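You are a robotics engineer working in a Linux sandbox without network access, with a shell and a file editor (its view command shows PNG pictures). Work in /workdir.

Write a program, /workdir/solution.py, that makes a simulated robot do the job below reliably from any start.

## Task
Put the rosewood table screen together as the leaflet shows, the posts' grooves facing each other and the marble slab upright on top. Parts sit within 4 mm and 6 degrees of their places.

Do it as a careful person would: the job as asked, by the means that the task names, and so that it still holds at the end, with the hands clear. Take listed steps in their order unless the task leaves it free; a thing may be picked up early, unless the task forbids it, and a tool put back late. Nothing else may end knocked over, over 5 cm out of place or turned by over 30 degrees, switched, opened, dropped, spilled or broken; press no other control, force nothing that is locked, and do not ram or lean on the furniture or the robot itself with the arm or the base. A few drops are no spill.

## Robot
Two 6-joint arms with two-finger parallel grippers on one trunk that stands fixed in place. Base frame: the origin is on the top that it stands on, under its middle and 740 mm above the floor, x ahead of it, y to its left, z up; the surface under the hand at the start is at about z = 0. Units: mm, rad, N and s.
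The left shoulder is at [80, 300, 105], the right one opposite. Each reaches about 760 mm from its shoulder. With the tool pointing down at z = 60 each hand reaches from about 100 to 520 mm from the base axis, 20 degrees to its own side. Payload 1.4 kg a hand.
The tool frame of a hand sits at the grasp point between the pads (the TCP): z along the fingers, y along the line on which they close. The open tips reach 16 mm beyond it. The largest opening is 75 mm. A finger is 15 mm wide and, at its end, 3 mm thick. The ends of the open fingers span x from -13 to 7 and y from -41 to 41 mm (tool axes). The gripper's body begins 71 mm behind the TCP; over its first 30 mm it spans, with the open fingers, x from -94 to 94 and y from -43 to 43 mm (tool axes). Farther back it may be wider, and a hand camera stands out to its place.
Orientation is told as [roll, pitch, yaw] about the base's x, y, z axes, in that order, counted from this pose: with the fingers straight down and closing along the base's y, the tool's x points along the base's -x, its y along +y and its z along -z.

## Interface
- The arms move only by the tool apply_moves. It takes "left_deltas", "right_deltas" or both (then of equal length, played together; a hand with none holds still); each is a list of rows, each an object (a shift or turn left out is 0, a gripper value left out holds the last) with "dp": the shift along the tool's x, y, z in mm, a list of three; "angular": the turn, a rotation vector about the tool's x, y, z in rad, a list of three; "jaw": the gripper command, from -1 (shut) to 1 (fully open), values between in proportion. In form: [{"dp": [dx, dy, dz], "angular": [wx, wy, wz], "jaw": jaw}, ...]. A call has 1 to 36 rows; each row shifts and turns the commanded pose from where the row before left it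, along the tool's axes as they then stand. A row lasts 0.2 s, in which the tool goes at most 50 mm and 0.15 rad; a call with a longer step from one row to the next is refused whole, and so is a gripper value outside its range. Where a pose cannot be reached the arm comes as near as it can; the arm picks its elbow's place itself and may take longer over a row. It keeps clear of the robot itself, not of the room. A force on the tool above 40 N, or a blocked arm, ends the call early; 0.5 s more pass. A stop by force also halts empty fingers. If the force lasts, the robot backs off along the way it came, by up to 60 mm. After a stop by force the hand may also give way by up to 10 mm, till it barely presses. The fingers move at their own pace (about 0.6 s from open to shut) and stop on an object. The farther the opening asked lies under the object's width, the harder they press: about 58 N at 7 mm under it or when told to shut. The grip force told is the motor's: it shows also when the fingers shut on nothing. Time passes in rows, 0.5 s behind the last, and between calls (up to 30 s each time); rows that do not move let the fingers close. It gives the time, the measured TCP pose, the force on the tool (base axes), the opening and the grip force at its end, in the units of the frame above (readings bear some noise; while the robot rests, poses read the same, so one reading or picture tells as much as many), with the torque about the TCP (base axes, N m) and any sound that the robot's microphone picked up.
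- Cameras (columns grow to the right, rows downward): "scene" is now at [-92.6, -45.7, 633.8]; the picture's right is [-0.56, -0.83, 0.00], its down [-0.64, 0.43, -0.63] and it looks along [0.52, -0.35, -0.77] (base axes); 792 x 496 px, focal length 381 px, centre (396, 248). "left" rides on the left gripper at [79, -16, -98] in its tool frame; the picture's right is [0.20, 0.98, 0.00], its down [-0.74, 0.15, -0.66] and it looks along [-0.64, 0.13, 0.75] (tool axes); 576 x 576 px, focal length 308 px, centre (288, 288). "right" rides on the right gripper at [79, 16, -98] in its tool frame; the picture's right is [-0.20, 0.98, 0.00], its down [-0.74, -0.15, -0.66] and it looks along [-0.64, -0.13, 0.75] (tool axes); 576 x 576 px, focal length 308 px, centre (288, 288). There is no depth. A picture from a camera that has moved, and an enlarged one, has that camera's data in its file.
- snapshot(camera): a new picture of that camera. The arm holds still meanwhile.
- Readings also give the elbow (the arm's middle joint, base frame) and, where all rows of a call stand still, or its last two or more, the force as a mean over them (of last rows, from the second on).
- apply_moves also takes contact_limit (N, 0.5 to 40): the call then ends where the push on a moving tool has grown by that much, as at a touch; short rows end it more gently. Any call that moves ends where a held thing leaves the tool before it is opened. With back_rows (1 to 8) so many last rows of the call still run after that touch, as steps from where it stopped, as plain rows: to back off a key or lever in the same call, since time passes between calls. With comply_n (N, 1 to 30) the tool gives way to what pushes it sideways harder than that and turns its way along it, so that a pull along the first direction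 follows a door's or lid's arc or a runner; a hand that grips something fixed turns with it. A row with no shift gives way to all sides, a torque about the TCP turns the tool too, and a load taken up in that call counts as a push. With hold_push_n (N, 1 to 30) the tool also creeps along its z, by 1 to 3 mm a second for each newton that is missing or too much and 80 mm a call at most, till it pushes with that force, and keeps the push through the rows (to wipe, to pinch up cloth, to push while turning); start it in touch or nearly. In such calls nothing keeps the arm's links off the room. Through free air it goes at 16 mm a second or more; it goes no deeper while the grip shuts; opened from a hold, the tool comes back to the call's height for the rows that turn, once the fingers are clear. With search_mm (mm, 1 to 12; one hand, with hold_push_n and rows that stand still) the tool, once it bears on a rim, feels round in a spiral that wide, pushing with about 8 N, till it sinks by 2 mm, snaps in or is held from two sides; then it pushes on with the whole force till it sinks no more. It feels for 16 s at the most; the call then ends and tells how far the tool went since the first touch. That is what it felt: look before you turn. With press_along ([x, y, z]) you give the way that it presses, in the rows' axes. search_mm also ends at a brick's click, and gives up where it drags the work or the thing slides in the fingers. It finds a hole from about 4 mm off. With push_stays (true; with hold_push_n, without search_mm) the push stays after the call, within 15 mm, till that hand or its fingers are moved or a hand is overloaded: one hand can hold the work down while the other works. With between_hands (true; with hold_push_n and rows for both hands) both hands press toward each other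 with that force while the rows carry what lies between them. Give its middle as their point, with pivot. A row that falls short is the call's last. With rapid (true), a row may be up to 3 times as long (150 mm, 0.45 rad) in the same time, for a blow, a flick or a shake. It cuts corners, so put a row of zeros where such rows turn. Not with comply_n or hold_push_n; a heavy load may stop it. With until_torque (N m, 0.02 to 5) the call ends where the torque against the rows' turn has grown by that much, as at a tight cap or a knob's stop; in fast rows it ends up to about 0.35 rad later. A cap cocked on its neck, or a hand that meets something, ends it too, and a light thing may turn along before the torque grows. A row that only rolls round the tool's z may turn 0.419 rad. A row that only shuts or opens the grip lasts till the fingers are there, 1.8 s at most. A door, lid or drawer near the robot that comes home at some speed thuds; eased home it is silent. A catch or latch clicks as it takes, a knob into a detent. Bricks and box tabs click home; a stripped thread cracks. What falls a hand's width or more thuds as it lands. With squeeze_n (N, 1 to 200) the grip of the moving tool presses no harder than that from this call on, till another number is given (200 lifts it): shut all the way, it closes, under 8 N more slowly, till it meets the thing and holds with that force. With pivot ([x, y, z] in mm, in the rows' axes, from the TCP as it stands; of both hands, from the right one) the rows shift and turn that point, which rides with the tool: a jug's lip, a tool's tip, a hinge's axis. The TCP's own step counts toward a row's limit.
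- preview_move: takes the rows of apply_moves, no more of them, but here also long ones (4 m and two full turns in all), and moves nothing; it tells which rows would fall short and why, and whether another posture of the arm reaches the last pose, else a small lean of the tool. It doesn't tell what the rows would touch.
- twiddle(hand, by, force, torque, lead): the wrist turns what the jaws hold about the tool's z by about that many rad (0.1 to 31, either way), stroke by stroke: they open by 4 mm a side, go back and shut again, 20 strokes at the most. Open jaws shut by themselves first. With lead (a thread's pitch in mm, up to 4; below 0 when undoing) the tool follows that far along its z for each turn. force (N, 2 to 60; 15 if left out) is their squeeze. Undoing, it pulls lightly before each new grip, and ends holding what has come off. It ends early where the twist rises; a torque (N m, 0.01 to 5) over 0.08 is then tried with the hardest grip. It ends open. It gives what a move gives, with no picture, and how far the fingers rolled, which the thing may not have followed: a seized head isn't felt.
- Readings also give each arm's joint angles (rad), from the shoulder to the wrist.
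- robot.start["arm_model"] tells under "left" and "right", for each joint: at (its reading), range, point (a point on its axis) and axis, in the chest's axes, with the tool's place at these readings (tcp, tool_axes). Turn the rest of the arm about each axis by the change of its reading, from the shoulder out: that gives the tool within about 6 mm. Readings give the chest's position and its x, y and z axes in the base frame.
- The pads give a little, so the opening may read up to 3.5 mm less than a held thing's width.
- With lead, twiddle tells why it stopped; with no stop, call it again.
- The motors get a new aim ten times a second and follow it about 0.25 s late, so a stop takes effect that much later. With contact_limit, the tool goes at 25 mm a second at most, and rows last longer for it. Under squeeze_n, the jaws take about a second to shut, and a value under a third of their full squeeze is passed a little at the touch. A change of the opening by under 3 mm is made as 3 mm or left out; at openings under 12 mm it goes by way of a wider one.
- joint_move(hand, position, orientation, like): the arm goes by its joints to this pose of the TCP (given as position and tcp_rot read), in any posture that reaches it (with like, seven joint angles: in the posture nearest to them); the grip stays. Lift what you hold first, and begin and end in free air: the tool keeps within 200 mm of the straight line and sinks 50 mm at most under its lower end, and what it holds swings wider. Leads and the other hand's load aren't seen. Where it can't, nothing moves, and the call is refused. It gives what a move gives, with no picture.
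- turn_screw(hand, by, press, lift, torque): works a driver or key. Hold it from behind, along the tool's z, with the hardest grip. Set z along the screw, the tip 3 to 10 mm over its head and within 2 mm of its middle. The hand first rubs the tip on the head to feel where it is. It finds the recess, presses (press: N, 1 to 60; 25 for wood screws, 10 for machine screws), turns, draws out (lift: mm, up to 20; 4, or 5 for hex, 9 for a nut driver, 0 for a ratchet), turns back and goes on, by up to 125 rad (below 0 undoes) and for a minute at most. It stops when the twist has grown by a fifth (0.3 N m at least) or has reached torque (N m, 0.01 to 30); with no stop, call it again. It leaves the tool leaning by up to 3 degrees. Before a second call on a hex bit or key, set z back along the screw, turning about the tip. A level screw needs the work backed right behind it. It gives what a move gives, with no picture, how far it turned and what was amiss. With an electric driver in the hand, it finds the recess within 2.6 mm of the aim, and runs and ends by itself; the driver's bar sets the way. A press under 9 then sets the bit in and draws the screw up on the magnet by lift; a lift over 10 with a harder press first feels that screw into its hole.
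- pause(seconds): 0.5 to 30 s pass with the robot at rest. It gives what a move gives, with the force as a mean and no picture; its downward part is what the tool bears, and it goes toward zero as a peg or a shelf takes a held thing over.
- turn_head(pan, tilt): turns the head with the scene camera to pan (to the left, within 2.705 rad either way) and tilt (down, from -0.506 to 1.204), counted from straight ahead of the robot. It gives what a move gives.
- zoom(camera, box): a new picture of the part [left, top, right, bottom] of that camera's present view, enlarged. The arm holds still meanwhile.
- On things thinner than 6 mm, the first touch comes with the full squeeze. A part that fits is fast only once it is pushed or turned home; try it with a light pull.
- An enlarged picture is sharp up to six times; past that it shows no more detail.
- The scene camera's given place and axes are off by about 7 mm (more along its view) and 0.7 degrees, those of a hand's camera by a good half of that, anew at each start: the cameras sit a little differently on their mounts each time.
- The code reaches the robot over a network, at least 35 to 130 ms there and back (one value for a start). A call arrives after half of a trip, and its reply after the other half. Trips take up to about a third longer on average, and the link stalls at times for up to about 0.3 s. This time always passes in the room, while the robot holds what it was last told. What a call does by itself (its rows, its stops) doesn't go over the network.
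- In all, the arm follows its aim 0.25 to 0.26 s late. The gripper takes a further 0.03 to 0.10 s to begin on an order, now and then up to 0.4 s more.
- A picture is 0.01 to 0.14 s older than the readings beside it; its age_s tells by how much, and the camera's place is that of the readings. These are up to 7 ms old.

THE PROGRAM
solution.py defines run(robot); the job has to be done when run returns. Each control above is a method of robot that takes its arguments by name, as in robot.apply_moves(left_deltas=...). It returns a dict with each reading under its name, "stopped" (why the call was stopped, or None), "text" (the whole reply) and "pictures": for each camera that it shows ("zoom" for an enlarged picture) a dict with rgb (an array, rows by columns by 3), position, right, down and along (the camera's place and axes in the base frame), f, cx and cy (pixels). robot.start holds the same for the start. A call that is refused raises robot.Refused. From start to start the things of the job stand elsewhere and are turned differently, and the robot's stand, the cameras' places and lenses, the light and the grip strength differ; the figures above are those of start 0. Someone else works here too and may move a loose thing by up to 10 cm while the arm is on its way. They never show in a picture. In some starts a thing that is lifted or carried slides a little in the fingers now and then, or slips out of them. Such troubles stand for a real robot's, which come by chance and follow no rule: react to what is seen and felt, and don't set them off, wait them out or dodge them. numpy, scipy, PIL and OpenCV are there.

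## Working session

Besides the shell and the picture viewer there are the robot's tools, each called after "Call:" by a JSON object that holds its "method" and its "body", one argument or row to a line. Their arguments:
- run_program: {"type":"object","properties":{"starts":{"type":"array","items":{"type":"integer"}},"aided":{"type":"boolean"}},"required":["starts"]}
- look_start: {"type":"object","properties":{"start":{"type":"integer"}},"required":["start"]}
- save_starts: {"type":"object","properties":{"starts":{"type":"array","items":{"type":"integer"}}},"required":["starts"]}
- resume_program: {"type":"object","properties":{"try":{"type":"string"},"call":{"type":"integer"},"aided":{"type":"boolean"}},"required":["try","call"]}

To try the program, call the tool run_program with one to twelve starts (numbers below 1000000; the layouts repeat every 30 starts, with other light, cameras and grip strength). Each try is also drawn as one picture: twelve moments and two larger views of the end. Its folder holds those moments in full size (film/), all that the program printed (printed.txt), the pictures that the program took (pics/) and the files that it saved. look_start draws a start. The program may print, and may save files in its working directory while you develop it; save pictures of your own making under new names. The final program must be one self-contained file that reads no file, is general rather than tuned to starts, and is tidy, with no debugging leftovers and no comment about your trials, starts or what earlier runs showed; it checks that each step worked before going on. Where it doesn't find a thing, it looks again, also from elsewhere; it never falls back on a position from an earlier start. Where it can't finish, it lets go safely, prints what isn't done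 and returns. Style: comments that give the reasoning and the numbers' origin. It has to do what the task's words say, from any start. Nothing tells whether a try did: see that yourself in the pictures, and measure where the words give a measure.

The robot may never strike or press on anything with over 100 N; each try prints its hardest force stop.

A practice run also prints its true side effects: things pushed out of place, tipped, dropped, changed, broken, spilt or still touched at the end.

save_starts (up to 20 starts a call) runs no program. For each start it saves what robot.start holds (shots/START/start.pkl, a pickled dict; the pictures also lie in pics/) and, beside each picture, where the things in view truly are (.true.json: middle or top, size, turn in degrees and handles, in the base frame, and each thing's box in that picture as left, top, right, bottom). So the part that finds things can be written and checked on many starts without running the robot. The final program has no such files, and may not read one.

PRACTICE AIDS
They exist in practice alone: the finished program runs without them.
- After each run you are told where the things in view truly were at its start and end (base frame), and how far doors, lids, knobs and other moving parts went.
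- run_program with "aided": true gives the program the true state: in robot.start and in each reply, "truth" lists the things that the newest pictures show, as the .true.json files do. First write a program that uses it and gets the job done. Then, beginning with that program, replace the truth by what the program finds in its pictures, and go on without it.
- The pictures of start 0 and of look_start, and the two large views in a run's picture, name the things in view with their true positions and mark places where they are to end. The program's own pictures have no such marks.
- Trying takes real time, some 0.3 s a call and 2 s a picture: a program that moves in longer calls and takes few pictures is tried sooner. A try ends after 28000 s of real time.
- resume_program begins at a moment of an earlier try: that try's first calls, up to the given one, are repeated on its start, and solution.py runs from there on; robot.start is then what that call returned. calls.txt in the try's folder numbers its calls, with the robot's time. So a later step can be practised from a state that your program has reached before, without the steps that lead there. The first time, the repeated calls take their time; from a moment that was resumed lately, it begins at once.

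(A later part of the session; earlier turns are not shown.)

View /workdir/pics/a.png

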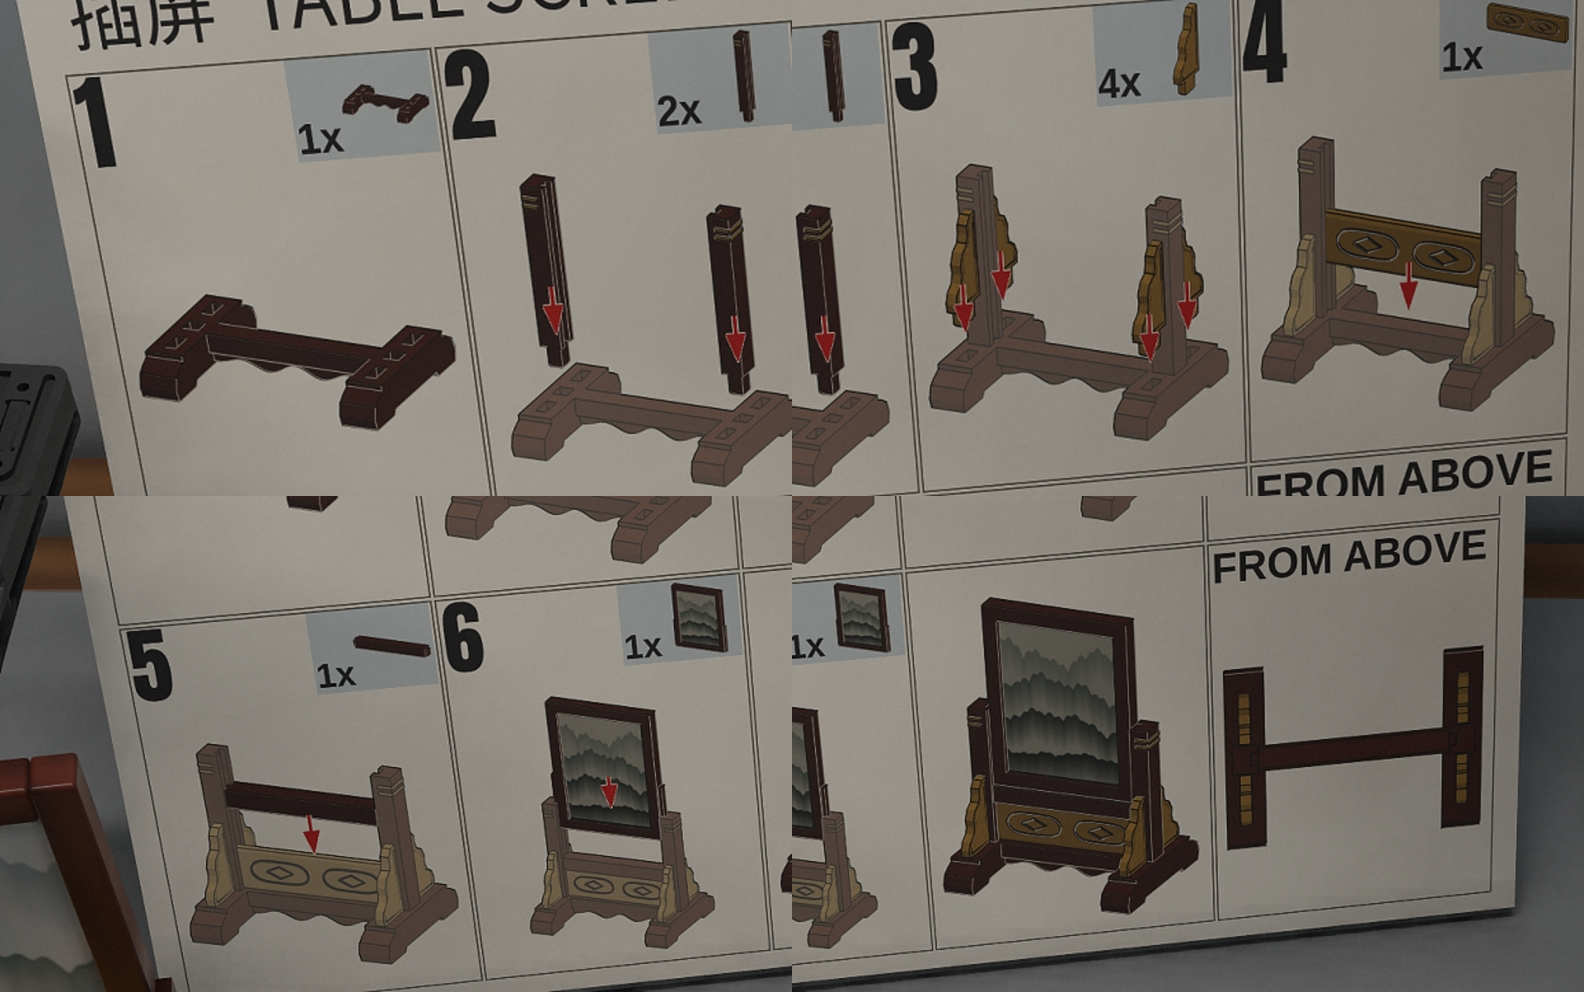

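View /workdir/pics/b.png

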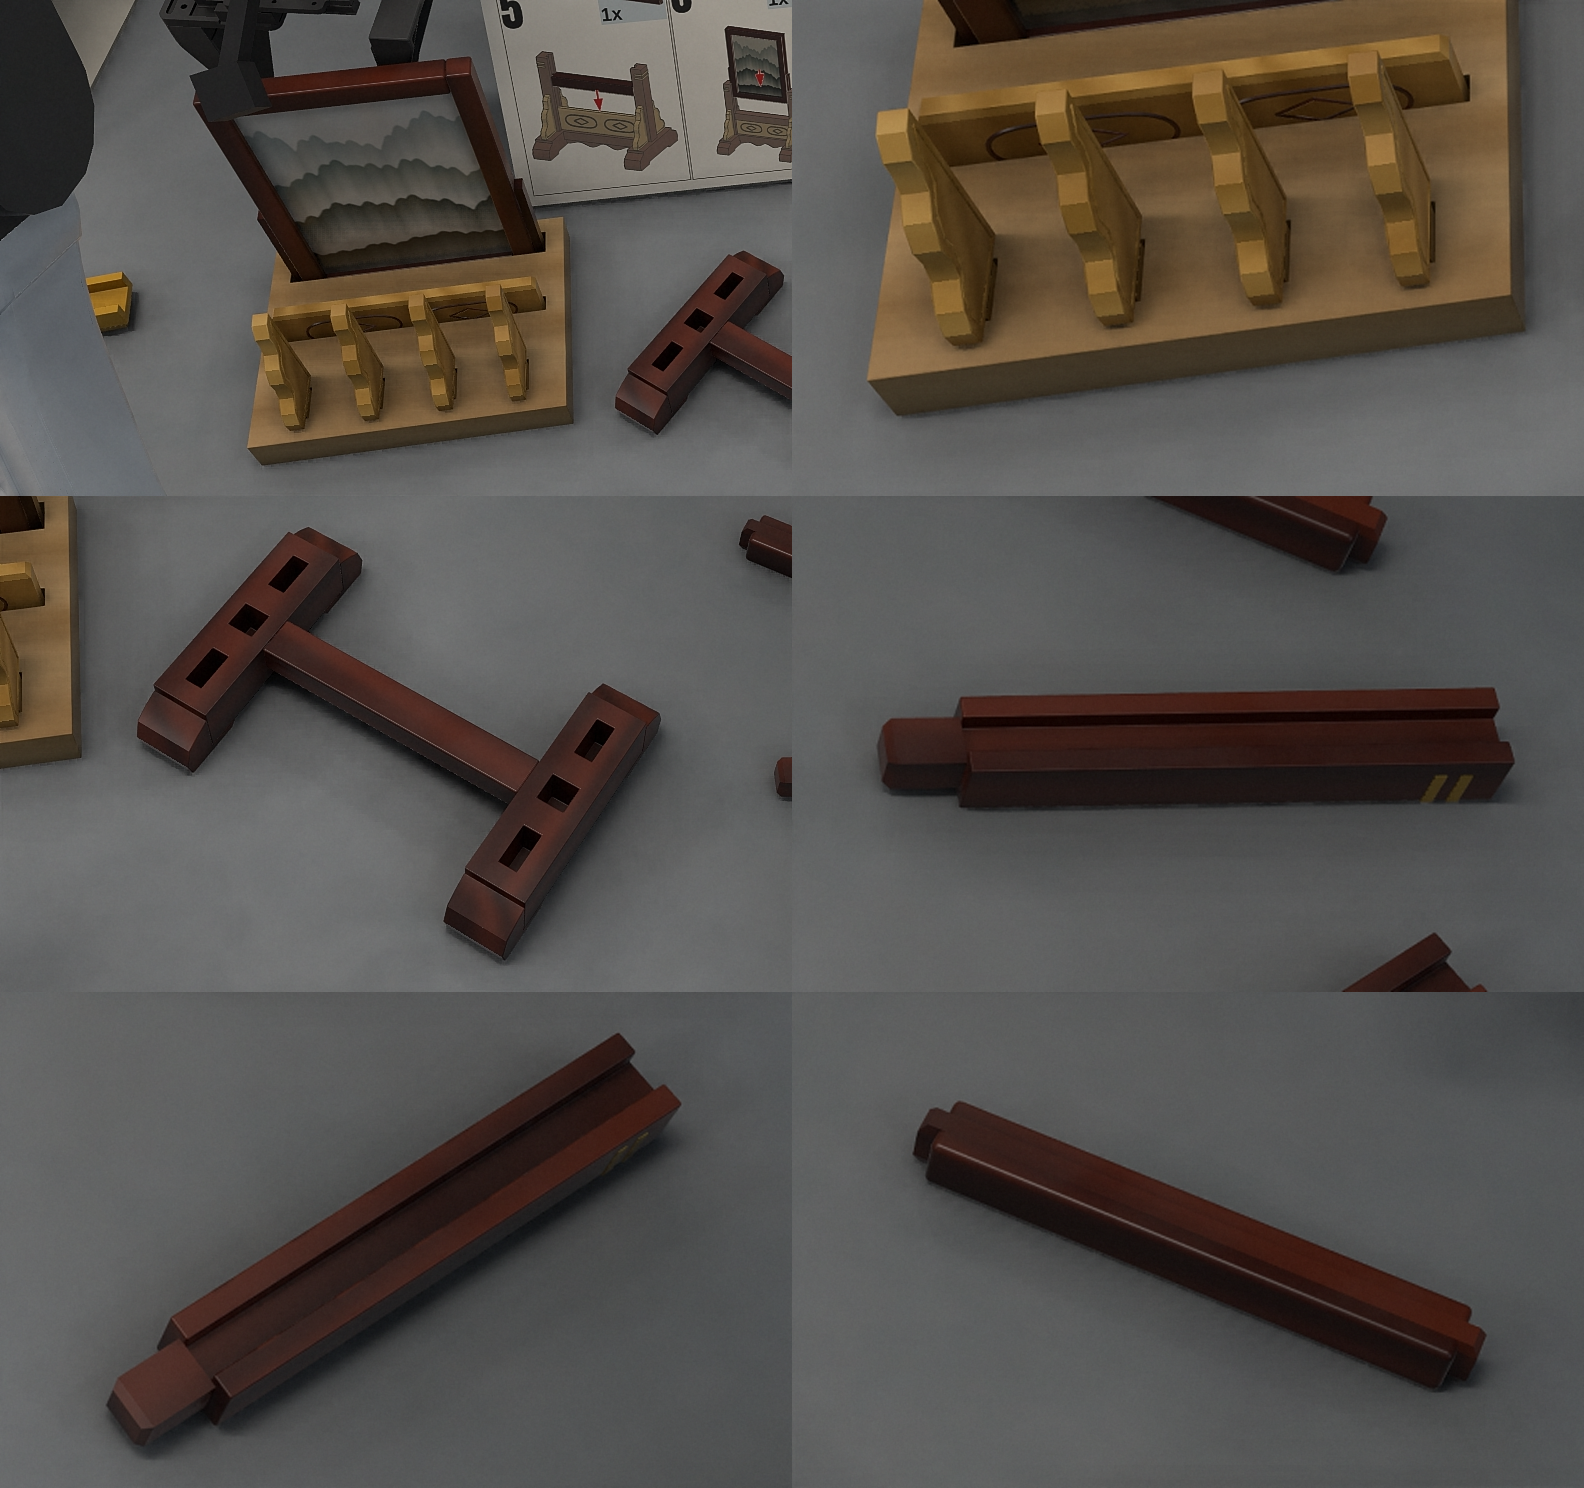

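```bash
cd /workdir; mkdir -p dev; cat > dev/kin0.py <<'E'
import pickle, numpy as np
from scipy.spatial.transform import Rotation as Rot
np.set_printoptions(precision=3,suppress=True,linewidth=160)
for s in (0,1,7):
  d=pickle.load(open(f'shots/{s}/start.pkl','rb'))
  for h in ('right','left'):
    m=d['arm_model'][h]
    at=np.array(m['at']);P=np.array(m['point']);A=np.array(m['axis'])
    # zero pose: q=[0,0,0,pi/2,pi/2,pi/2,0]
    q0=np.array([0,0,0,np.pi/2,np.pi/2,np.pi/2,0])
    T=np.eye(4);out=[]
    for i in range(7):
        if i==2: continue
        a=A[i]/np.linalg.norm(A[i])
        out.append((T[:3,:3]@P[i]+T[:3,3],T[:3,:3]@a))
        R=Rot.from_rotvec(a*(q0[i]-at[i])).as_matrix()
        M=np.eye(4);M[:3,:3]=R;M[:3,3]=P[i]-R@P[i]
        T=T@M
    print(s,h)
    for o in out: print('  ',o[0],o[1])
    print('  tcp',T[:3,:3]@m['tcp']+T[:3,3]); print(T[:3,:3]@np.array(m['tool_axes']).T)
E
python3 dev/kin0.py
cat > solution.py <<'E'
import time
def run(robot):
    def show(tag,r):
        print(tag,r['t'],r['right_position'],r['right_tcp_rot'],r['right_ft_force'],r['right_joint angles'],list(r['pictures']),r['stopped'],round(time.time()-t0,1))
    t0=time.time()
    print([a for a in dir(robot) if not a.startswith('_')])
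    r=robot.preview_move(right_deltas=[{"dp":[0,0,0]},{"dp":[0,0,-100]}]); print(r['text'])
    r=robot.apply_moves(right_deltas=[{"dp":[0,0,0]}]); print(r['text']); show('zero',r)
    for k in range(2): show('zero',robot.apply_moves(right_deltas=[{"dp":[0,0,0]}]))
    show('go',robot.apply_moves(right_deltas=[{"dp":[20,-20,0]}]*3))
    for ax in range(3):
        for sgn,n in ((1,8),(-1,12)):
            for k in range(n):
                dp=[0,0,0];dp[ax]=sgn*1.0
                show(f'ax{ax} {sgn}',robot.apply_moves(right_deltas=[{"dp":dp}]))
    r=robot.joint_move(hand='right',position=[300,-300,120],orientation=[0,0,0]); print(r['text']); show('jm',r)
    show('zero',robot.apply_moves(right_deltas=[{"dp":[0,0,0]}]))
    show('pause',robot.pause(seconds=2))
    r=robot.turn_head(pan=-0.3,tilt=0.9); print(r['text']); show('head',r)
    r=robot.snapshot(camera='right'); print(r['text'],r.keys())
E
```

```text
0 right
   [  60.  -300.   -40.9] [0. 0. 1.]
   [  80.001 -299.95     0.   ] [0. 1. 0.]
   [  80.025 -299.926  264.04 ] [0. 1. 0.]
   [ 325.004 -299.913  324.108] [0. 1. 0.]
   [ 364.506 -299.993  250.041] [-1. -0. -0.]
   [ 325.03  -299.966  214.76 ] [ 0. -0. -1.]
  tcp [ 280.981 -300.043   83.797]
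[[-1.  0.  0.]
 [-0.  1. -0.]
 [-0. -0. -1.]]
0 left
   [ 60.  300.  -40.9] [ 0.  0. -1.]
   [ 80.001 299.964   0.   ] [-0.  1.  0.]
   [ 79.981 299.988 264.06 ] [-0.  1.  0.]
   [324.986 299.955 324.004] [-0.  1.  0.]
   [364.47  299.963 250.079] [ 1. -0.  0.]
   [324.951 300.009 214.767] [-0. -0.  1.]
  tcp [280.96  299.981  83.706]
[[-1. -0.  0.]
 [ 0.  1.  0.]
 [-0.  0. -1.]]
1 right
   [  60.  -300.   -40.9] [0. 0. 1.]
   [  80.001 -299.968    0.   ] [-0.  1.  0.]
   [  80.046 -299.944  264.045] [-0.  1.  0.]
   [ 325.014 -299.949  324.071] [-0.  1.  0.]
   [ 364.445 -299.962  250.017] [-1. -0.  0.]
   [ 324.992 -299.97   214.729] [-0. -0. -1.]
  tcp [ 280.948 -299.992   83.777]
[[-1. -0. -0.]
 [-0.  1. -0.]
 [ 0. -0. -1.]]
1 left
   [ 60.  300.  -40.9] [ 0.  0. -1.]
   [ 80.001 299.975   0.   ] [-0.  1.  0.]
   [ 79.978 299.967 264.029] [-0.  1. -0.]
   [325.04  299.959 323.994] [-0.  1. -0.]
   [364.494 299.991 250.051] [ 1.  0. -0.]
   [324.978 300.025 214.672] [ 0. -0.  1.]
  tcp [281.036 299.989  83.684]
[[-1. -0. -0.]
 [-0.  1.  0.]
 [-0.  0. -1.]]
7 right
   [  60.  -300.   -40.9] [0. 0. 1.]
   [  80.041 -299.961    0.   ] [0. 1. 0.]
   [  79.926 -299.969  264.016] [0. 1. 0.]
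   [ 324.931 -299.986  324.051] [0. 1. 0.]
   [ 364.509 -300.038  249.978] [-1.  0. -0.]
   [ 324.985 -300.064  214.749] [ 0. -0. -1.]
  tcp [ 280.994 -300.046   83.709]
[[-1. -0.  0.]
 [-0.  1. -0.]
 [-0. -0. -1.]]
7 left
   [ 60.  300.  -40.9] [ 0.  0. -1.]
   [ 80.001 299.975   0.   ] [-0.  1.  0.]
   [ 79.94  299.953 264.065] [-0.  1. -0.]
   [324.995 299.953 324.035] [-0.  1. -0.]
   [364.468 299.989 250.046] [ 1.  0. -0.]
   [324.928 299.987 214.724] [0. 0. 1.]
  tcp [280.948 300.055  83.731]
[[-1. -0. -0.]
 [ 0.  1. -0.]
 [ 0. -0. -1.]]
```

Call:
{"method": "run_program", "body": {
  "starts": [3]
}}

```text
start 3: the program ran to its end; ended at 59 s after 70 calls; force stops 0; side effects: none; picture: runs/005_start3/film.png
truly, at the start (base frame, mm): screen stand middle [277.0, 34.0, 14.0], turned -122.0 degrees; grooved post middle [159.0, -185.0, 9.0], turned 122.0 degrees; grooved post middle [256.0, -196.0, 9.0], turned 91.0 degrees; carved bracket middle [266.0, 318.0, 46.0], turned -171.0 degrees; carved bracket middle [272.0, 278.0, 46.0], turned -171.0 degrees; carved bracket middle [279.0, 239.0, 46.0], turned -171.0 degrees; carved bracket middle [285.0, 200.0, 46.0], turned -171.0 degrees; carved panel middle [323.0, 266.0, 25.0], turned -81.0 degrees; cross rail middle [348.0, -186.0, 8.0], turned 62.0 degrees; marble slab middle [368.0, 274.0, 89.0], turned -81.0 degrees; slotted holder middle [319.0, 266.0, 11.0], turned -81.0 degrees; small block middle [338.0, 460.0, 11.0], turned -76.0 degrees; small block middle [188.0, 489.0, 11.0], turned -102.0 degrees; leaflet middle [545.0, 31.0, 133.0], turned -82.0 degrees; small block middle [256.0, 557.0, 11.0], turned -87.0 degrees; large cap block middle [363.0, 610.0, 18.0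], turned -82.0 degrees
truly, at the end (base frame, mm): screen stand middle [277.0, 34.0, 14.0], turned -122.0 degrees; grooved post middle [159.0, -185.0, 9.0], turned 122.0 degrees; grooved post middle [256.0, -196.0, 9.0], turned 91.0 degrees; carved bracket middle [266.0, 318.0, 46.0], turned -171.0 degrees; carved bracket middle [272.0, 278.0, 46.0], turned -171.0 degrees; carved bracket middle [279.0, 239.0, 46.0], turned -171.0 degrees; carved bracket middle [285.0, 200.0, 46.0], turned -171.0 degrees; carved panel middle [323.0, 266.0, 25.0], turned -81.0 degrees; cross rail middle [348.0, -186.0, 8.0], turned 62.0 degrees; marble slab middle [368.0, 274.0, 89.0], turned -81.0 degrees; slotted holder middle [319.0, 266.0, 11.0], turned -81.0 degrees; small block middle [338.0, 460.0, 11.0], turned -76.0 degrees; small block middle [188.0, 489.0, 11.0], turned -102.0 degrees; leaflet middle [545.0, 31.0, 133.0], turned -82.0 degrees; small block middle [256.0, 557.0, 11.0], turned -87.0 degrees; small block middle [188.0, 557.0, 11.0], turned 5.0 degrees
.354, 1.569, -0.176] [] None 25.8
ax2 -1 51.1 [340.5, -359.1, 122.9] [0.007, 0.026, -0.005] [-2.3, 1.2, -1.0] [-0.182, 0.244, 0.0, 1.564, 1.36, 1.569, -0.176] [] None 26.3
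ax2 -1 51.9 [340.1, -359.2, 123.1] [0.007, 0.026, -0.003] [-1.0, 1.1, -1.8] [-0.182, 0.244, 0.0, 1.564, 1.361, 1.569, -0.178] [] None 26.8
ax2 -1 52.7 [340.2, -359.0, 124.2] [0.007, 0.028, -0.004] [-3.3, 0.9, -1.9] [-0.182, 0.244, 0.0, 1.559, 1.367, 1.569, -0.176] [] None 27.2
t: 53.7
left_position: [399.3, 300.2, 120.7]
left_tcp_rot: [0.009, -0.003, -0.005]
left_ft_force: [1.4, -0.1, 0.6]
left_wrist_torque: [-0.01, 0.0, 0.03]
left_gripper_width: 74.9
left_gripper_force: 0.0
left_joint angles: [0.003, 0.433, 0.0, 1.312, 1.393, 1.58, 0.0]
left_elbow: [191.0, 298.9, 345.0]
right_position: [301.6, -300.0, 119.9]
right_tcp_rot: [0.002, 0.002, 0.002]
right_ft_force: [1.6, -0.3, 1.5]
right_wrist_torque: [0.01, 0.03, 0.02]
right_gripper_width: 74.9
right_gripper_force: 0.0
right_joint angles: [0.0, 0.052, 0.0, 1.791, 1.299, 1.569, -0.002]
right_elbow: [94.0, -299.9, 369.0]
chest position: [-0.0, 0.1, 105.1]
chest axes: [[1.0, 0.0, 0.0], [0.0, 1.0, 0.0], [0.0, 0.0, 1.0]]
head pan, tilt: [0.007, 0.942]
jm 53.7 [301.6, -300.0, 119.9] [0.002, 0.002, 0.002] [1.6, -0.3, 1.5] [0.0, 0.052, 0.0, 1.791, 1.299, 1.569, -0.002] [] None 27.8
zero 54.5 [300.3, -300.0, 119.3] [0.002, 0.007, 0.002] [2.7, -0.7, 0.6] [-0.002, 0.052, 0.0, 1.796, 1.3, 1.569, -0.003] [] None 28.3
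pause 57.1 [300.2, -300.0, 119.2] [0.002, 0.007, 0.002] [1.6, 0.3, 0.6] [-0.002, 0.052, 0.0, 1.796, 1.3, 1.569, -0.003] [] None 29.5
t: 58.4
left_position: [399.3, 300.0, 120.7]
left_tcp_rot: [0.009, -0.003, -0.005]
left_ft_force: [1.8, -0.7, -0.3]
left_wrist_torque: [-0.04, -0.01, 0.0]
left_gripper_width: 74.9
left_gripper_force: 0.0
left_joint angles: [0.003, 0.433, 0.0, 1.312, 1.393, 1.58, 0.0]
left_elbow: [191.0, 298.9, 345.0]
right_position: [300.2, -300.0, 119.2]
right_tcp_rot: [0.002, 0.007, 0.002]
right_ft_force: [1.1, 0.1, 0.4]
right_wrist_torque: [0.02, 0.01, -0.01]
right_gripper_width: 74.9
right_gripper_force: 0.0
right_joint angles: [-0.002, 0.052, 0.0, 1.796, 1.3, 1.569, -0.003]
right_elbow: [94.0, -299.9, 369.0]
chest position: [-0.0, 0.1, 105.1]
chest axes: [[1.0, 0.0, 0.0], [0.0, 1.0, 0.0], [0.0, 0.0, 1.0]]
head pan, tilt: [-0.3, 0.899]
head 58.4 [300.2, -300.0, 119.2] [0.002, 0.007, 0.002] [1.1, 0.1, 0.4] [-0.002, 0.052, 0.0, 1.796, 1.3, 1.569, -0.003] [] None 30.2
taken dict_keys(['stopped', 'text', 'taken', 'pictures'])
```

```bash
cd /workdir; grep -v '^left_\|^chest\|^right_\|^head\|^t:' runs/005_start3/printed.txt | cut -c1-330 | awk '/^ax/{print $1,$2,$4,$5,$6,"|",$7,$8,$9,"|",$10,$11,$12; next}{print}'
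```

```text
['Refused', 'start']
right hand would fall short: row 2 (row 2: joint 4 at its end (1 is at the shoulder); short by 75.0 mm and 0.0 rad; no clear posture reaches the last pose from here; it does with the tool turned by [0.0, -0.262, 0.0] rad about the base axes)
right joints allow a turn about the tool's z of: [2.094, -2.094]
zero 0.9 [397.6, -295.9, 120.6] [0.005, 0.028, -0.002] [-0.1, 0.2, 0.0] [0.009, 0.457, 0.0, 1.285, 1.428, 1.566, 0.01] [] None 0.6
zero 1.7 [397.6, -295.9, 120.6] [0.005, 0.028, -0.002] [-0.4, 0.4, -0.6] [0.009, 0.457, 0.0, 1.285, 1.428, 1.566, 0.01] [] None 1.0
zero 2.5 [397.6, -295.9, 120.6] [0.005, 0.028, -0.002] [-0.7, -0.9, -1.2] [0.009, 0.457, 0.0, 1.285, 1.428, 1.566, 0.01] [] None 1.5
go 3.8 [336.9, -353.2, 119.7] [0.009, 0.037, -0.005] [4.4, -0.5, 1.7] [-0.166, 0.237, 0.0, 1.587, 1.354, 1.569, -0.161] [] None 2.1
ax0 1 [336.2, -353.3, 119.2] | [0.009, 0.04, -0.005] | [3.3, -1.1, 1.1]
ax0 1 [335.6, -354.2, 119.9] | [0.009, 0.038, -0.004] | [2.3, 0.8, 1.0]
ax0 1 [335.5, -354.0, 119.9] | [0.009, 0.038, -0.004] | [2.5, -0.2, 0.1]
ax0 1 [335.4, -354.6, 119.9] | [0.009, 0.038, -0.004] | [2.3, 0.5, 1.1]
ax0 1 [335.0, -354.6, 121.3] | [0.007, 0.033, -0.004] | [3.2, 0.4, 0.6]
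ax0 1 [332.9, -354.0, 120.5] | [0.009, 0.037, -0.004] | [2.4, 0.3, 0.4]
ax0 1 [331.5, -354.6, 120.1] | [0.009, 0.037, -0.004] | [3.0, 0.7, 0.7]
ax0 1 [330.1, -354.1, 120.5] | [0.009, 0.037, -0.004] | [4.1, -0.3, 1.6]
ax0 -1 [329.6, -354.3, 120.3] | [0.009, 0.038, -0.003] | [1.3, 1.0, -0.3]
ax0 -1 [330.1, -354.2, 120.1] | [0.009, 0.037, -0.003] | [-1.3, -0.2, -0.4]
ax0 -1 [330.1, -354.2, 120.1] | [0.009, 0.037, -0.003] | [-0.3, 0.0, -1.2]
ax0 -1 [330.3, -354.3, 120.2] | [0.009, 0.037, -0.003] | [-1.4, 0.9, -0.4]
ax0 -1 [333.1, -355.2, 122.4] | [0.007, 0.026, -0.004] | [-2.2, 1.2, -1.2]
ax0 -1 [334.0, -354.7, 121.8] | [0.007, 0.026, -0.002] | [-1.8, 1.5, -0.2]
ax0 -1 [335.5, -355.0, 122.6] | [0.007, 0.024, -0.002] | [-1.5, 0.0, -1.0]
ax0 -1 [335.6, -355.0, 122.6] | [0.007, 0.024, -0.002] | [-2.6, 0.1, -1.3]
ax0 -1 [336.7, -355.2, 122.9] | [0.005, 0.022, -0.003] | [-1.8, 0.7, -1.8]
ax0 -1 [337.6, -355.5, 122.6] | [0.005, 0.022, -0.003] | [-2.5, 0.4, -1.4]
ax0 -1 [338.2, -355.6, 123.0] | [0.005, 0.022, -0.003] | [-2.1, 0.2, -1.2]
ax0 -1 [339.4, -355.3, 122.7] | [0.007, 0.023, -0.002] | [-1.4, 1.5, -0.8]
ax1 1 [339.8, -354.7, 122.1] | [0.007, 0.025, 0.0] | [0.4, -0.1, -0.6]
ax1 1 [339.8, -354.5, 122.1] | [0.007, 0.025, 0.0] | [-1.8, -0.6, -0.1]
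ax1 1 [340.0, -353.5, 122.2] | [0.007, 0.026, 0.0] | [-2.2, 1.2, -0.4]
ax1 1 [340.4, -353.5, 122.4] | [0.007, 0.024, 0.0] | [-3.6, -0.2, -1.5]
ax1 1 [341.1, -351.9, 122.8] | [0.005, 0.023, 0.0] | [-0.6, 0.3, -0.2]
ax1 1 [341.0, -350.8, 122.8] | [0.005, 0.023, 0.0] | [-2.4, 0.6, -1.1]
ax1 1 [341.2, -350.1, 122.8] | [0.005, 0.023, 0.0] | [0.0, 0.6, 0.1]
ax1 1 [341.3, -349.4, 122.8] | [0.005, 0.023, 0.0] | [-0.5, -0.4, -0.1]
ax1 -1 [341.3, -349.3, 122.7] | [0.005, 0.023, 0.0] | [-0.6, -0.7, -0.5]
ax1 -1 [341.3, -349.7, 122.7] | [0.005, 0.023, -0.002] | [-0.6, -0.1, 0.2]
ax1 -1 [341.2, -350.5, 122.8] | [0.006, 0.023, -0.003] | [-1.0, -1.3, 1.6]
ax1 -1 [341.1, -350.9, 122.8] | [0.006, 0.023, -0.003] | [0.6, 0.3, 0.1]
ax1 -1 [341.2, -351.3, 122.7] | [0.006, 0.023, -0.003] | [-1.9, 0.8, -1.6]
ax1 -1 [340.9, -353.0, 122.6] | [0.006, 0.023, -0.005] | [-1.5, 1.3, -0.2]
ax1 -1 [340.5, -353.4, 122.7] | [0.006, 0.025, -0.005] | [-2.0, 0.5, -1.5]
ax1 -1 [340.8, -353.8, 122.7] | [0.006, 0.023, -0.005] | [0.3, 0.9, 0.1]
ax1 -1 [340.5, -354.1, 123.0] | [0.007, 0.024, -0.005] | [-2.8, 0.8, -1.2]
ax1 -1 [340.5, -356.1, 123.1] | [0.005, 0.023, -0.005] | [-0.9, 0.4, 0.3]
ax1 -1 [340.1, -357.3, 123.0] | [0.005, 0.024, -0.005] | [-1.5, 0.6, 0.8]
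ax1 -1 [339.8, -358.4, 123.0] | [0.005, 0.024, -0.005] | [-2.9, 1.0, -1.3]
ax2 1 [340.1, -358.5, 122.9] | [0.005, 0.023, -0.005] | [-0.7, 1.0, -1.1]
ax2 1 [340.6, -358.5, 122.6] | [0.005, 0.021, -0.005] | [-0.7, 0.4, 0.6]
ax2 1 [341.1, -358.9, 121.8] | [0.005, 0.019, -0.005] | [-0.7, 0.1, 0.8]
ax2 1 [341.1, -358.3, 120.7] | [0.005, 0.021, -0.005] | [0.5, 0.5, 1.3]
ax2 1 [341.4, -358.8, 120.3] | [0.005, 0.019, -0.005] | [1.1, 1.2, 0.5]
ax2 1 [341.1, -358.6, 119.0] | [0.005, 0.021, -0.003] | [-0.7, -0.8, 0.3]
ax2 1 [341.6, -358.8, 118.3] | [0.005, 0.019, -0.003] | [-0.3, 0.0, 1.0]
ax2 1 [342.2, -359.0, 116.9] | [0.005, 0.019, -0.005] | [0.1, 0.1, 0.7]
ax2 -1 [342.0, -359.1, 117.0] | [0.005, 0.019, -0.005] | [1.3, 0.0, 1.4]
ax2 -1 [341.7, -359.1, 117.1] | [0.005, 0.019, -0.005] | [-0.1, 1.1, 0.2]
ax2 -1 [340.9, -359.0, 117.0] | [0.005, 0.023, -0.005] | [-1.7, -0.2, -0.2]
ax2 -1 [340.4, -358.8, 117.5] | [0.007, 0.024, -0.006] | [-1.2, 1.5, -1.1]
ax2 -1 [340.9, -358.7, 119.2] | [0.005, 0.024, -0.003] | [-0.3, 1.3, -0.8]
ax2 -1 [340.4, -358.8, 119.4] | [0.007, 0.026, -0.005] | [-2.6, 1.2, -0.6]
ax2 -1 [340.5, -358.8, 119.4] | [0.007, 0.026, -0.005] | [-2.7, 0.5, -1.0]
ax2 -1 [340.5, -358.8, 121.1] | [0.007, 0.026, -0.003] | [-1.8, 0.8, -0.8]
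ax2 -1 [340.2, -358.8, 121.2] | [0.007, 0.026, -0.005] | [-1.0, 0.0, -0.7]
ax2 -1 [340.5, -359.1, 122.9] | [0.007, 0.026, -0.005] | [-2.3, 1.2, -1.0]
ax2 -1 [340.1, -359.2, 123.1] | [0.007, 0.026, -0.003] | [-1.0, 1.1, -1.8]
ax2 -1 [340.2, -359.0, 124.2] | [0.007, 0.028, -0.004] | [-3.3, 0.9, -1.9]
jm 53.7 [301.6, -300.0, 119.9] [0.002, 0.002, 0.002] [1.6, -0.3, 1.5] [0.0, 0.052, 0.0, 1.791, 1.299, 1.569, -0.002] [] None 27.8
zero 54.5 [300.3, -300.0, 119.3] [0.002, 0.007, 0.002] [2.7, -0.7, 0.6] [-0.002, 0.052, 0.0, 1.796, 1.3, 1.569, -0.003] [] None 28.3
pause 57.1 [300.2, -300.0, 119.2] [0.002, 0.007, 0.002] [1.6, 0.3, 0.6] [-0.002, 0.052, 0.0, 1.796, 1.3, 1.569, -0.003] [] None 29.5
taken dict_keys(['stopped', 'text', 'taken', 'pictures'])
```

```bash
cd /workdir; cat > dev/k0.py <<'E'
import numpy as np, pickle, time
from scipy.spatial.transform import Rotation
def rot(v): return Rotation.from_rotvec(v).as_matrix()
def rotvec(R): return Rotation.from_matrix(R).as_rotvec()
def Rx(a): c,s=np.cos(a),np.sin(a); return np.array([[1,0,0],[0,c,-s],[0,s,c]])
def Ry(a): c,s=np.cos(a),np.sin(a); return np.array([[c,0,s],[0,1,0],[-s,0,c]])
def Rz(a): c,s=np.cos(a),np.sin(a); return np.array([[c,-s,0],[s,c,0],[0,0,1]])
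def pose(R=np.eye(3),p=(0,0,0)):
    T=np.eye(4);T[:3,:3]=R;T[:3,3]=p;return T
def inv(T): return pose(T[:3,:3].T,-T[:3,:3].T@T[:3,3])
R0=np.diag([-1.,1,-1])
BASE={'left':np.array([60.,300,0]),'right':np.array([60.,-300,0])}
LO=np.array([-2.58,-1.536,0.035,-1.536,-1.536,-2.059]);HI=np.array([2.58,2.059,3.054,1.536,1.536,2.059])
def fk(h,q):
    A=Rz(q[0]);p=BASE[h]+A@[20,0,105]
    p=p+A@Ry(q[1])@[0,0,264]
    p=p+A@Ry(q[1]+q[2]-np.pi/2)@[245,0,60]
    B=A@Ry(q[1]+q[2]+q[3]-np.pi)
    p=p+B@[0,0,-74]
    R=B@Rx(q[4])@Rz(q[5])@R0
    return pose(R,p+R@[44,0,166.25])
def ik(h,T):
    R=T[:3,:3];W=T[:3,3]-R@[44,0,166.25]-BASE[h]
    q0=np.arctan2(W[1],W[0]);M=Rz(-q0)@R@R0
    side=np.arcsin(np.clip(-M[1,2],-1,1));al=np.arctan2(M[0,2],M[2,2]);roll=np.arctan2(M[1,0],M[1,1])
    r=np.hypot(W[0],W[1])-20+74*np.sin(al);z=W[2]-105+74*np.cos(al)
    L1,L2=264,np.hypot(245,60);d=np.hypot(r,z)
    if d>L1+L2-0.5: return None
    q1=np.arctan2(r,z)-np.arccos((L1**2+d*d-L2**2)/(2*L1*d))
    q2=np.pi-np.arccos((L1**2+L2**2-d*d)/(2*L1*L2))+np.arctan2(60,245)
    return np.array([q0,q1,q2,al+np.pi-q1-q2,side,roll])
def margin(q): return -9 if q is None else min((q-LO).min(),(HI-q).min())
def read(r,h):
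    return pose(Rotation.from_euler('xyz',r[h+'_tcp_rot']).as_matrix()@R0,r[h+'_position'])
def tool(p,az,tilt,roll=0):
    """tool leaning by tilt toward azimuth az; roll 0 = camera on the low side"""
    return pose(Rz(np.radians(az))@Ry(-np.radians(tilt))@R0@Rz(np.radians(roll)),p)
class Arm:
    def __init__(s,robot,h):
        s.r=robot;s.h=h;s.cmd=read(robot.start,h);s.last=robot.start;s.jaw=1
    def send(s,Ts,jaw=None,**kw):
        rows=[]
        for T in Ts:
            D=inv(s.cmd)@T;rows.append({'dp':D[:3,3].tolist(),'angular':rotvec(D[:3,:3]).tolist()});s.cmd=T
        if jaw is not None: rows[0]['jaw']=jaw
        for i in range(0,len(rows),36):
            s.last=s.r.apply_moves(**{s.h+'_deltas':rows[i:i+36]},**kw)
            if s.last['stopped']: print('STOP',s.last['stopped']);break
        return s.last
    def joint(s,T):
        a,b=ik(s.h,s.cmd),ik(s.h,T);assert margin(b)>0,(T,b)
        n=1
        while 1:
            Ts=[fk(s.h,a+(b-a)*k/n) for k in range(n+1)]
            if all(np.linalg.norm(x[:3,3]-y[:3,3])<35 and np.linalg.norm(rotvec(x[:3,:3].T@y[:3,:3]))<0.13 for x,y in zip(Ts,Ts[1:])):break
            n+=1
        return s.send(Ts[1:]+[T])
    def line(s,T,step=20,**kw):
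        A=s.cmd;w=rotvec(A[:3,:3].T@T[:3,:3]);d=T[:3,3]-A[:3,3]
        n=max(1,int(np.ceil(max(np.linalg.norm(d)/step,np.linalg.norm(w)/0.1))))
        return s.send([pose(A[:3,:3]@rot(w*k/n),A[:3,3]+d*k/n) for k in range(1,n+1)],**kw)
    def T(s): return read(s.last,s.h)
def proj(p,X):
    d=np.asarray(X,float)-p['position'];z=d@p['along']
    return np.stack([p['cx']+p['f']*(d@p['right'])/z,p['cy']+p['f']*(d@p['down'])/z],-1)
E
cat > dev/e1.py <<'E'
def run(robot):
    A=Arm(robot,'right');log=[]
    def shot(cam,X=None,half=None,tag=''):
        p=robot.snapshot(camera=cam)['pictures'][cam] if X is None else None
        if X is not None:
            u=proj(last[cam],X);W,H=(792,496) if cam=='scene' else (576,576)
            hx,hy=half,half*H/W
            cx=min(max(u[0],hx),W-hx);cy=min(max(u[1],hy),H-hy)
            p=robot.zoom(camera=cam,box=[round(cx-hx),round(cy-hy),round(cx+hx),round(cy+hy)])['pictures']['zoom']
        else: last[cam]=p
        log.append(dict(tag=tag,cam=cam,pic=p,T=A.T(),cmd=A.cmd.copy(),q=A.last['right_joint angles']))
        print(len(log)-1,tag,cam,np.round(A.T()[:3,3]-A.cmd[:3,3],1),np.round(rotvec(A.T()[:3,:3]@A.cmd[:3,:3].T),3),p['age_s'])
    last={'scene':robot.start['pictures']['scene']}
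    A.line(tool([340,-300,150],0,20))
    # hand geometry: the scene camera looks along tool y, then tool x
    c=np.array(last['scene']['position'])
    P=np.array([330,-20,300.]);v=P-c;v/=np.linalg.norm(v)
    z=np.cross([0,0,1],v);z/=np.linalg.norm(z);z=z+0.0*v
    for tag,y in (('side',v),('side2',-v),('front',np.cross(z,v)),('back',-np.cross(z,v))):
        T=pose(np.stack([np.cross(y,z),y,z],1),P+z*60)
        q=ik('right',T);print(tag,q)
        if margin(q)<0.02: continue
        A.joint(T);shot('scene',T[:3,3]-z*110,130,tag)
        shot('scene',T[:3,3]-z*30,66,tag)
    def view(X,az,tilt,roll,dist,tag,zooms=()):
        T=tool([0,0,0],az,tilt,roll);d=np.array([-0.36,-0.07,0.93])
        T[:3,3]=np.array(X)-T[:3,:3]@(np.array([79,16,-98])+d*dist)
        q=ik('right',T);print(tag,np.round(T[:3,3]),q)
        if margin(q)<0.01 or T[2,3]<55: print('skip');return
        A.joint(T);shot('right',tag=tag)
        for Y,h in zooms: shot('right',Y,h,tag)
    S=np.array([277,34,28.]);u=np.array([np.cos(np.radians(58)),np.sin(np.radians(58)),0]);w=np.array([-u[1],u[0],0])
    view(S,58,20,0,300,'stand',[(S,110),(S-76*u,80),(S+76*u,80)])
    view(S-76*u,58,5,0,200,'stand near',[(S-76*u,110)])
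    view(S-76*u,-20,40,0,200,'stand side',[(S-76*u,110)])
    view(S-76*u,58,45,0,230,'stand end',[(S-76*u,110)])
    Pp=np.array([256,-196,9.]);a=np.array([0,1,0])
    view(Pp,30,5,0,210,'post',[(Pp,120),(Pp+60*a,60),(Pp-60*a,60)])
    view(Pp,90,30,0,230,'post top',[(Pp-60*a,60),(Pp+60*a,60)])
    Rr=np.array([348,-186,8.]);a=np.array([0.47,0.88,0])
    view(Rr,10,5,0,210,'rail',[(Rr,120),(Rr+65*a,60),(Rr-65*a,60)])
    view(Rr,62,30,0,230,'rail end',[(Rr-65*a,60)])
    pickle.dump(log,open('log.pkl','wb'))
E
cat dev/k0.py dev/e1.py > solution.py; cd dev; python3 -c "
from k0 import *
d=pickle.load(open('../shots/7/start.pkl','rb'))
for h in('left','right'):
  T=read(d,h);q=ik(h,T);print(q,d[h+'_joint angles'],np.abs(fk(h,q)-T).max())
for s in range(30):
  d=pickle.load(open(f'../shots/{s}/start.pkl','rb'));print(s,d['left_position'],d['right_position'],d['right_tcp_rot'])
"
```

```text
[-0.00843804  0.44066024  1.3234047   1.39146815 -0.00711788  0.00843743] [0.009, 0.44, 0.0, 1.323, 1.391, 1.564, 0.009] 1.1368683772161603e-13
[-1.08427126  0.37836651  1.39952778  1.35940801 -0.0068259   1.08029991] [-1.084, 0.379, 0.0, 1.4, 1.36, 1.576, -1.082] 1.240327285323417e-16
0 [394.6, 295.6, 115.0] [397.2, -296.0, 120.6] [0.007, 0.029, -0.002]
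1 [396.6, 295.7, 128.1] [396.7, -295.7, 125.4] [0.007, 0.028, 0.002]
2 [394.3, 295.9, 116.7] [396.2, -295.7, 122.1] [0.007, 0.033, -0.001]
3 [399.3, 300.0, 120.7] [397.5, -296.1, 120.6] [0.005, 0.028, -0.002]
4 [397.1, 296.2, 119.1] [396.8, -295.8, 121.3] [0.007, 0.032, 0.0]
5 [397.0, 295.9, 115.2] [397.1, -295.7, 120.9] [0.007, 0.029, -0.002]
6 [397.5, 295.9, 115.0] [397.2, -295.9, 120.8] [0.005, 0.031, -0.003]
7 [397.2, 295.6, 116.0] [188.3, -628.0, 118.6] [-0.007, 0.004, -0.004]
8 [396.8, 295.4, 115.4] [397.2, -295.9, 120.6] [0.007, 0.03, -0.002]
9 [396.0, 295.9, 115.2] [396.9, -295.7, 121.2] [0.005, 0.03, -0.007]
10 [397.7, 296.4, 115.5] [397.0, -296.3, 120.7] [0.005, 0.03, -0.002]
11 [397.9, 299.4, 131.1] [387.6, -220.8, 127.7] [-0.002, 0.019, 0.004]
12 [397.3, 295.9, 104.2] [397.1, -296.0, 120.6] [0.009, 0.032, 0.014]
13 [397.5, 295.9, 113.0] [398.2, -295.9, 119.7] [0.005, 0.026, 0.002]
14 [396.4, 296.4, 115.4] [397.5, -296.3, 120.6] [0.005, 0.028, -0.003]
15 [397.2, 295.8, 115.1] [397.0, -296.1, 120.6] [0.007, 0.031, 0.002]
16 [398.1, 295.9, 114.7] [188.6, -628.7, 118.4] [-0.011, 0.003, -0.002]
17 [397.3, 295.8, 115.3] [387.8, -220.9, 120.7] [0.0, 0.031, -0.002]
18 [395.7, 296.2, 117.5] [397.8, -296.0, 120.4] [0.007, 0.026, -0.002]
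19 [393.5, 295.8, 121.7] [160.5, -541.6, 125.8] [-0.009, 0.0, 0.0]
20 [396.1, 296.1, 115.2] [397.3, -295.9, 120.9] [0.005, 0.03, 0.0]
21 [396.0, 295.7, 117.9] [397.6, -295.4, 120.7] [0.009, 0.028, 0.005]
22 [396.4, 295.7, 115.0] [398.6, -295.6, 120.2] [0.007, 0.023, 0.0]
23 [395.3, 295.8, 115.3] [396.9, -296.1, 120.7] [0.007, 0.031, 0.002]
24 [398.1, 295.7, 117.8] [398.2, -296.6, 120.3] [0.005, 0.025, -0.004]
25 [396.7, 295.7, 128.4] [305.7, -296.2, 125.6] [0.007, 0.021, 0.002]
26 [398.1, 295.2, 115.6] [397.2, -295.9, 120.9] [0.007, 0.028, 0.0]
27 [189.9, 627.0, 114.0] [305.6, -298.7, 178.5] [-0.005, -0.48, 0.002]
28 [395.3, 296.3, 115.0] [397.5, -295.8, 120.6] [0.005, 0.029, 0.0]
29 [398.2, 295.8, 112.8] [398.3, -295.7, 120.3] [0.005, 0.026, 0.0]
```

Call:
{"method": "run_program", "body": {
  "starts": [3],
  "aided": true
}}

```text
start 3: the program ran to its end; ended at 36 s after 38 calls; force stops 0; side effects: none; picture: runs/006_start3/film.png
truly, at the start (base frame, mm): screen stand middle [277.0, 34.0, 14.0], turned -122.0 degrees; grooved post middle [159.0, -185.0, 9.0], turned 122.0 degrees; grooved post middle [256.0, -196.0, 9.0], turned 91.0 degrees; carved bracket middle [266.0, 318.0, 46.0], turned -171.0 degrees; carved bracket middle [272.0, 278.0, 46.0], turned -171.0 degrees; carved bracket middle [279.0, 239.0, 46.0], turned -171.0 degrees; carved bracket middle [285.0, 200.0, 46.0], turned -171.0 degrees; carved panel middle [323.0, 266.0, 25.0], turned -81.0 degrees; cross rail middle [348.0, -186.0, 8.0], turned 62.0 degrees; marble slab middle [368.0, 274.0, 89.0], turned -81.0 degrees; slotted holder middle [319.0, 266.0, 11.0], turned -81.0 degrees; small block middle [338.0, 460.0, 11.0], turned -76.0 degrees; small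 block middle [188.0, 489.0, 11.0], turned -102.0 degrees; leaflet middle [545.0, 31.0, 133.0], turned -82.0 degrees; small block middle [256.0, 557.0, 11.0], turned -87.0 degrees; large cap block middle [363.0, 610.0, 18.0], turned -82.0 degrees
truly, at the end (base frame, mm): screen stand middle [277.0, 34.0, 14.0], turned -122.0 degrees; grooved post middle [159.0, -185.0, 9.0], turned 122.0 degrees; grooved post middle [256.0, -196.0, 9.0], turned 91.0 degrees; carved bracket middle [266.0, 318.0, 46.0], turned -171.0 degrees; carved bracket middle [272.0, 278.0, 46.0], turned -171.0 degrees; carved bracket middle [279.0, 239.0, 46.0], turned -171.0 degrees; carved bracket middle [285.0, 200.0, 46.0], turned -171.0 degrees; carved panel middle [323.0, 266.0, 25.0], turned -81.0 degrees; cross rail middle [348.0, -186.0, 8.0], turned 62.0 degrees; marble slab middle [368.0, 274.0, 89.0], turned -81.0 degrees; slotted holder middle [319.0, 266.0, 11.0], turned -81.0 degrees; small block middle [338.0, 460.0, 11.0], turned -76.0 degrees; small block middle [256.0, 489.0, 11.0], turned -99.0 degrees; small block middle [188.0, 489.0, 11.0], turned -102.0 degrees; leaflet middle [545.0, 31.0, 133.0], turned -82.0 degrees; small block middle [256.0, 557.0, 11.0], turned -87.0 degrees
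1.8] [ 0.001 -0.012 -0.012] 0.02
front [ 0.65126156 -0.20600144  2.16006535 -0.38326758  0.86983054  0.89722047]
2 front scene [ 1.8  0.9 -2.1] [-0.002  0.018  0.004] 0.05
3 front scene [ 1.8  0.9 -2.1] [-0.002  0.018  0.004] 0.038
back [ 0.52235678  0.06735353  2.13339619 -0.6299534   0.99873531 -2.24437218]
stand [226. -39. 188.] [1.0053646  0.01237381 1.55843793 1.22172277 0.00236894 0.00650867]
4 stand right [-0.8 -0.1  0.7] [0.001 0.002 0.007] 0.021
5 stand right [-0.8 -0.1  0.7] [0.001 0.002 0.007] 0.042
6 stand right [-0.8 -0.1  0.7] [0.001 0.002 0.007] 0.029
7 stand right [-0.8 -0.1  0.7] [0.001 0.002 0.007] 0.026
stand near [238. -32. 116.] [0.98655218 0.27747336 1.5313378  1.24554379 0.00224304 0.02564088]
8 stand near right [-2.6 -0.3 -0.3] [ 0.005 -0.001  0.002] 0.049
9 stand near right [-2.6 -0.3 -0.3] [ 0.005 -0.001  0.002] 0.036
stand side [188. -15. 100.] [ 1.3822786   0.21265886  1.73415586  1.32811987 -0.68738893 -1.77912915]
10 stand side right [-0.   2.6 -1.9] [-0.     0.003 -0.   ] 0.024
11 stand side right [-0.   2.6 -1.9] [-0.     0.003 -0.   ] 0.021
stand end [ 192. -102.  107.] [ 0.96645393 -0.71554213  2.51049821  0.56176386  0.032406    0.03242303]
12 stand end right [-0.4  1.2  0.3] [-0.004  0.004 -0.008] 0.043
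13 stand end right [-0.4  1.2  0.3] [-0.004  0.004 -0.008] 0.021
post [ 252. -200.  106.] [ 0.486081   -0.12113501  2.00220552  1.17331677  0.00326913  0.03737515]
14 post right [-2.7  0.5 -0. ] [ 0.005 -0.003  0.006] 0.047
15 post right [-2.7  0.5 -0. ] [ 0.005 -0.003  0.006] 0.034
16 post right [-2.7  0.5 -0. ] [ 0.005 -0.003  0.006] 0.021
17 post right [-2.7  0.5 -0. ] [ 0.005 -0.003  0.006] 0.032
post top [ 256. -257.  107.] [-0.01153996 -0.29049109  2.14306516  1.29568094  0.52356033  1.58412133]
18 post top right [2.1 0.7 0.9] [-0.008  0.001 -0.004] 0.027
19 post top right [2.1 0.7 0.9] [-0.008  0.001 -0.004] 0.025
20 post top right [2.1 0.7 0.9] [-0.008  0.001 -0.004] 0.045
rail [ 343. -188.  105.] [ 0.35846311  0.21042599  1.65913268  1.18623221 -0.01594101 -0.18324587]
21 rail right [-1.9 -0.8  0.8] [0.002 0.004 0.004] 0.032
22 rail right [-1.9 -0.8  0.8] [0.002 0.004 0.004] 0.043
23 rail right [-1.9 -0.8  0.8] [0.002 0.004 0.004] 0.03
24 rail right [-1.9 -0.8  0.8] [0.002 0.004 0.004] 0.027
rail end [ 319. -240.  106.] [ 0.08476322 -0.20857521  2.0997606   0.94685346  0.43346257  0.93000892]
25 rail end right [0.5 0.3 0. ] [-0.006  0.01  -0.006] 0.035
26 rail end right [0.5 0.3 0. ] [-0.006  0.01  -0.006] 0.022
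```

```bash
cd /workdir; ls runs/006_start3; cat > dev/u.py <<'E'
import cv2, numpy as np
def sheet(ims,path,cols=3,w=None,gamma=1.0):
    ims=[np.asarray(i) for i in ims]
    if w: ims=[cv2.resize(i,(w,int(i.shape[0]*w/i.shape[1])),interpolation=cv2.INTER_AREA) for i in ims]
    H=max(i.shape[0] for i in ims);W=max(i.shape[1] for i in ims);rows=(len(ims)+cols-1)//cols
    o=np.zeros((H*rows,W*cols,3),np.uint8)
    for k,i in enumerate(ims): o[k//cols*H:k//cols*H+i.shape[0],k%cols*W:k%cols*W+i.shape[1]]=i
    if gamma!=1: o=(255*(o/255.)**gamma).astype(np.uint8)
    cv2.imwrite(path,o[...,::-1])
E
cd dev; python3 -c "
from k0 import *; from u import *
L=pickle.load(open('../runs/006_start3/log.pkl','rb'))
ims=[]
for k in range(4):
    e=L[k];im=(255*(e['pic']['rgb']/255.)**0.55).astype(np.uint8).copy();T=e['T']
    for z in range(-250,21,50):
      for a in range(-100,101,25):
        X=[a,0,z] if k<2 else [0,a,z]
        u=proj(e['pic'],T[:3,:3]@X+T[:3,3]);cv2.circle(im,tuple(int(v) for v in u),2,(255,0,0) if a else (0,255,0),-1)
    ims.append(im)
sheet(ims,'../pics/a.png',2)
sheet([L[k]['pic']['rgb'] for k in (4,5,9,11,13,14,16,17,19)],'../pics/b.png',3,gamma=0.7)
"
```

```text
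calls.txt
film
film.png
log.pkl
pics
printed.txt
solution.py
```

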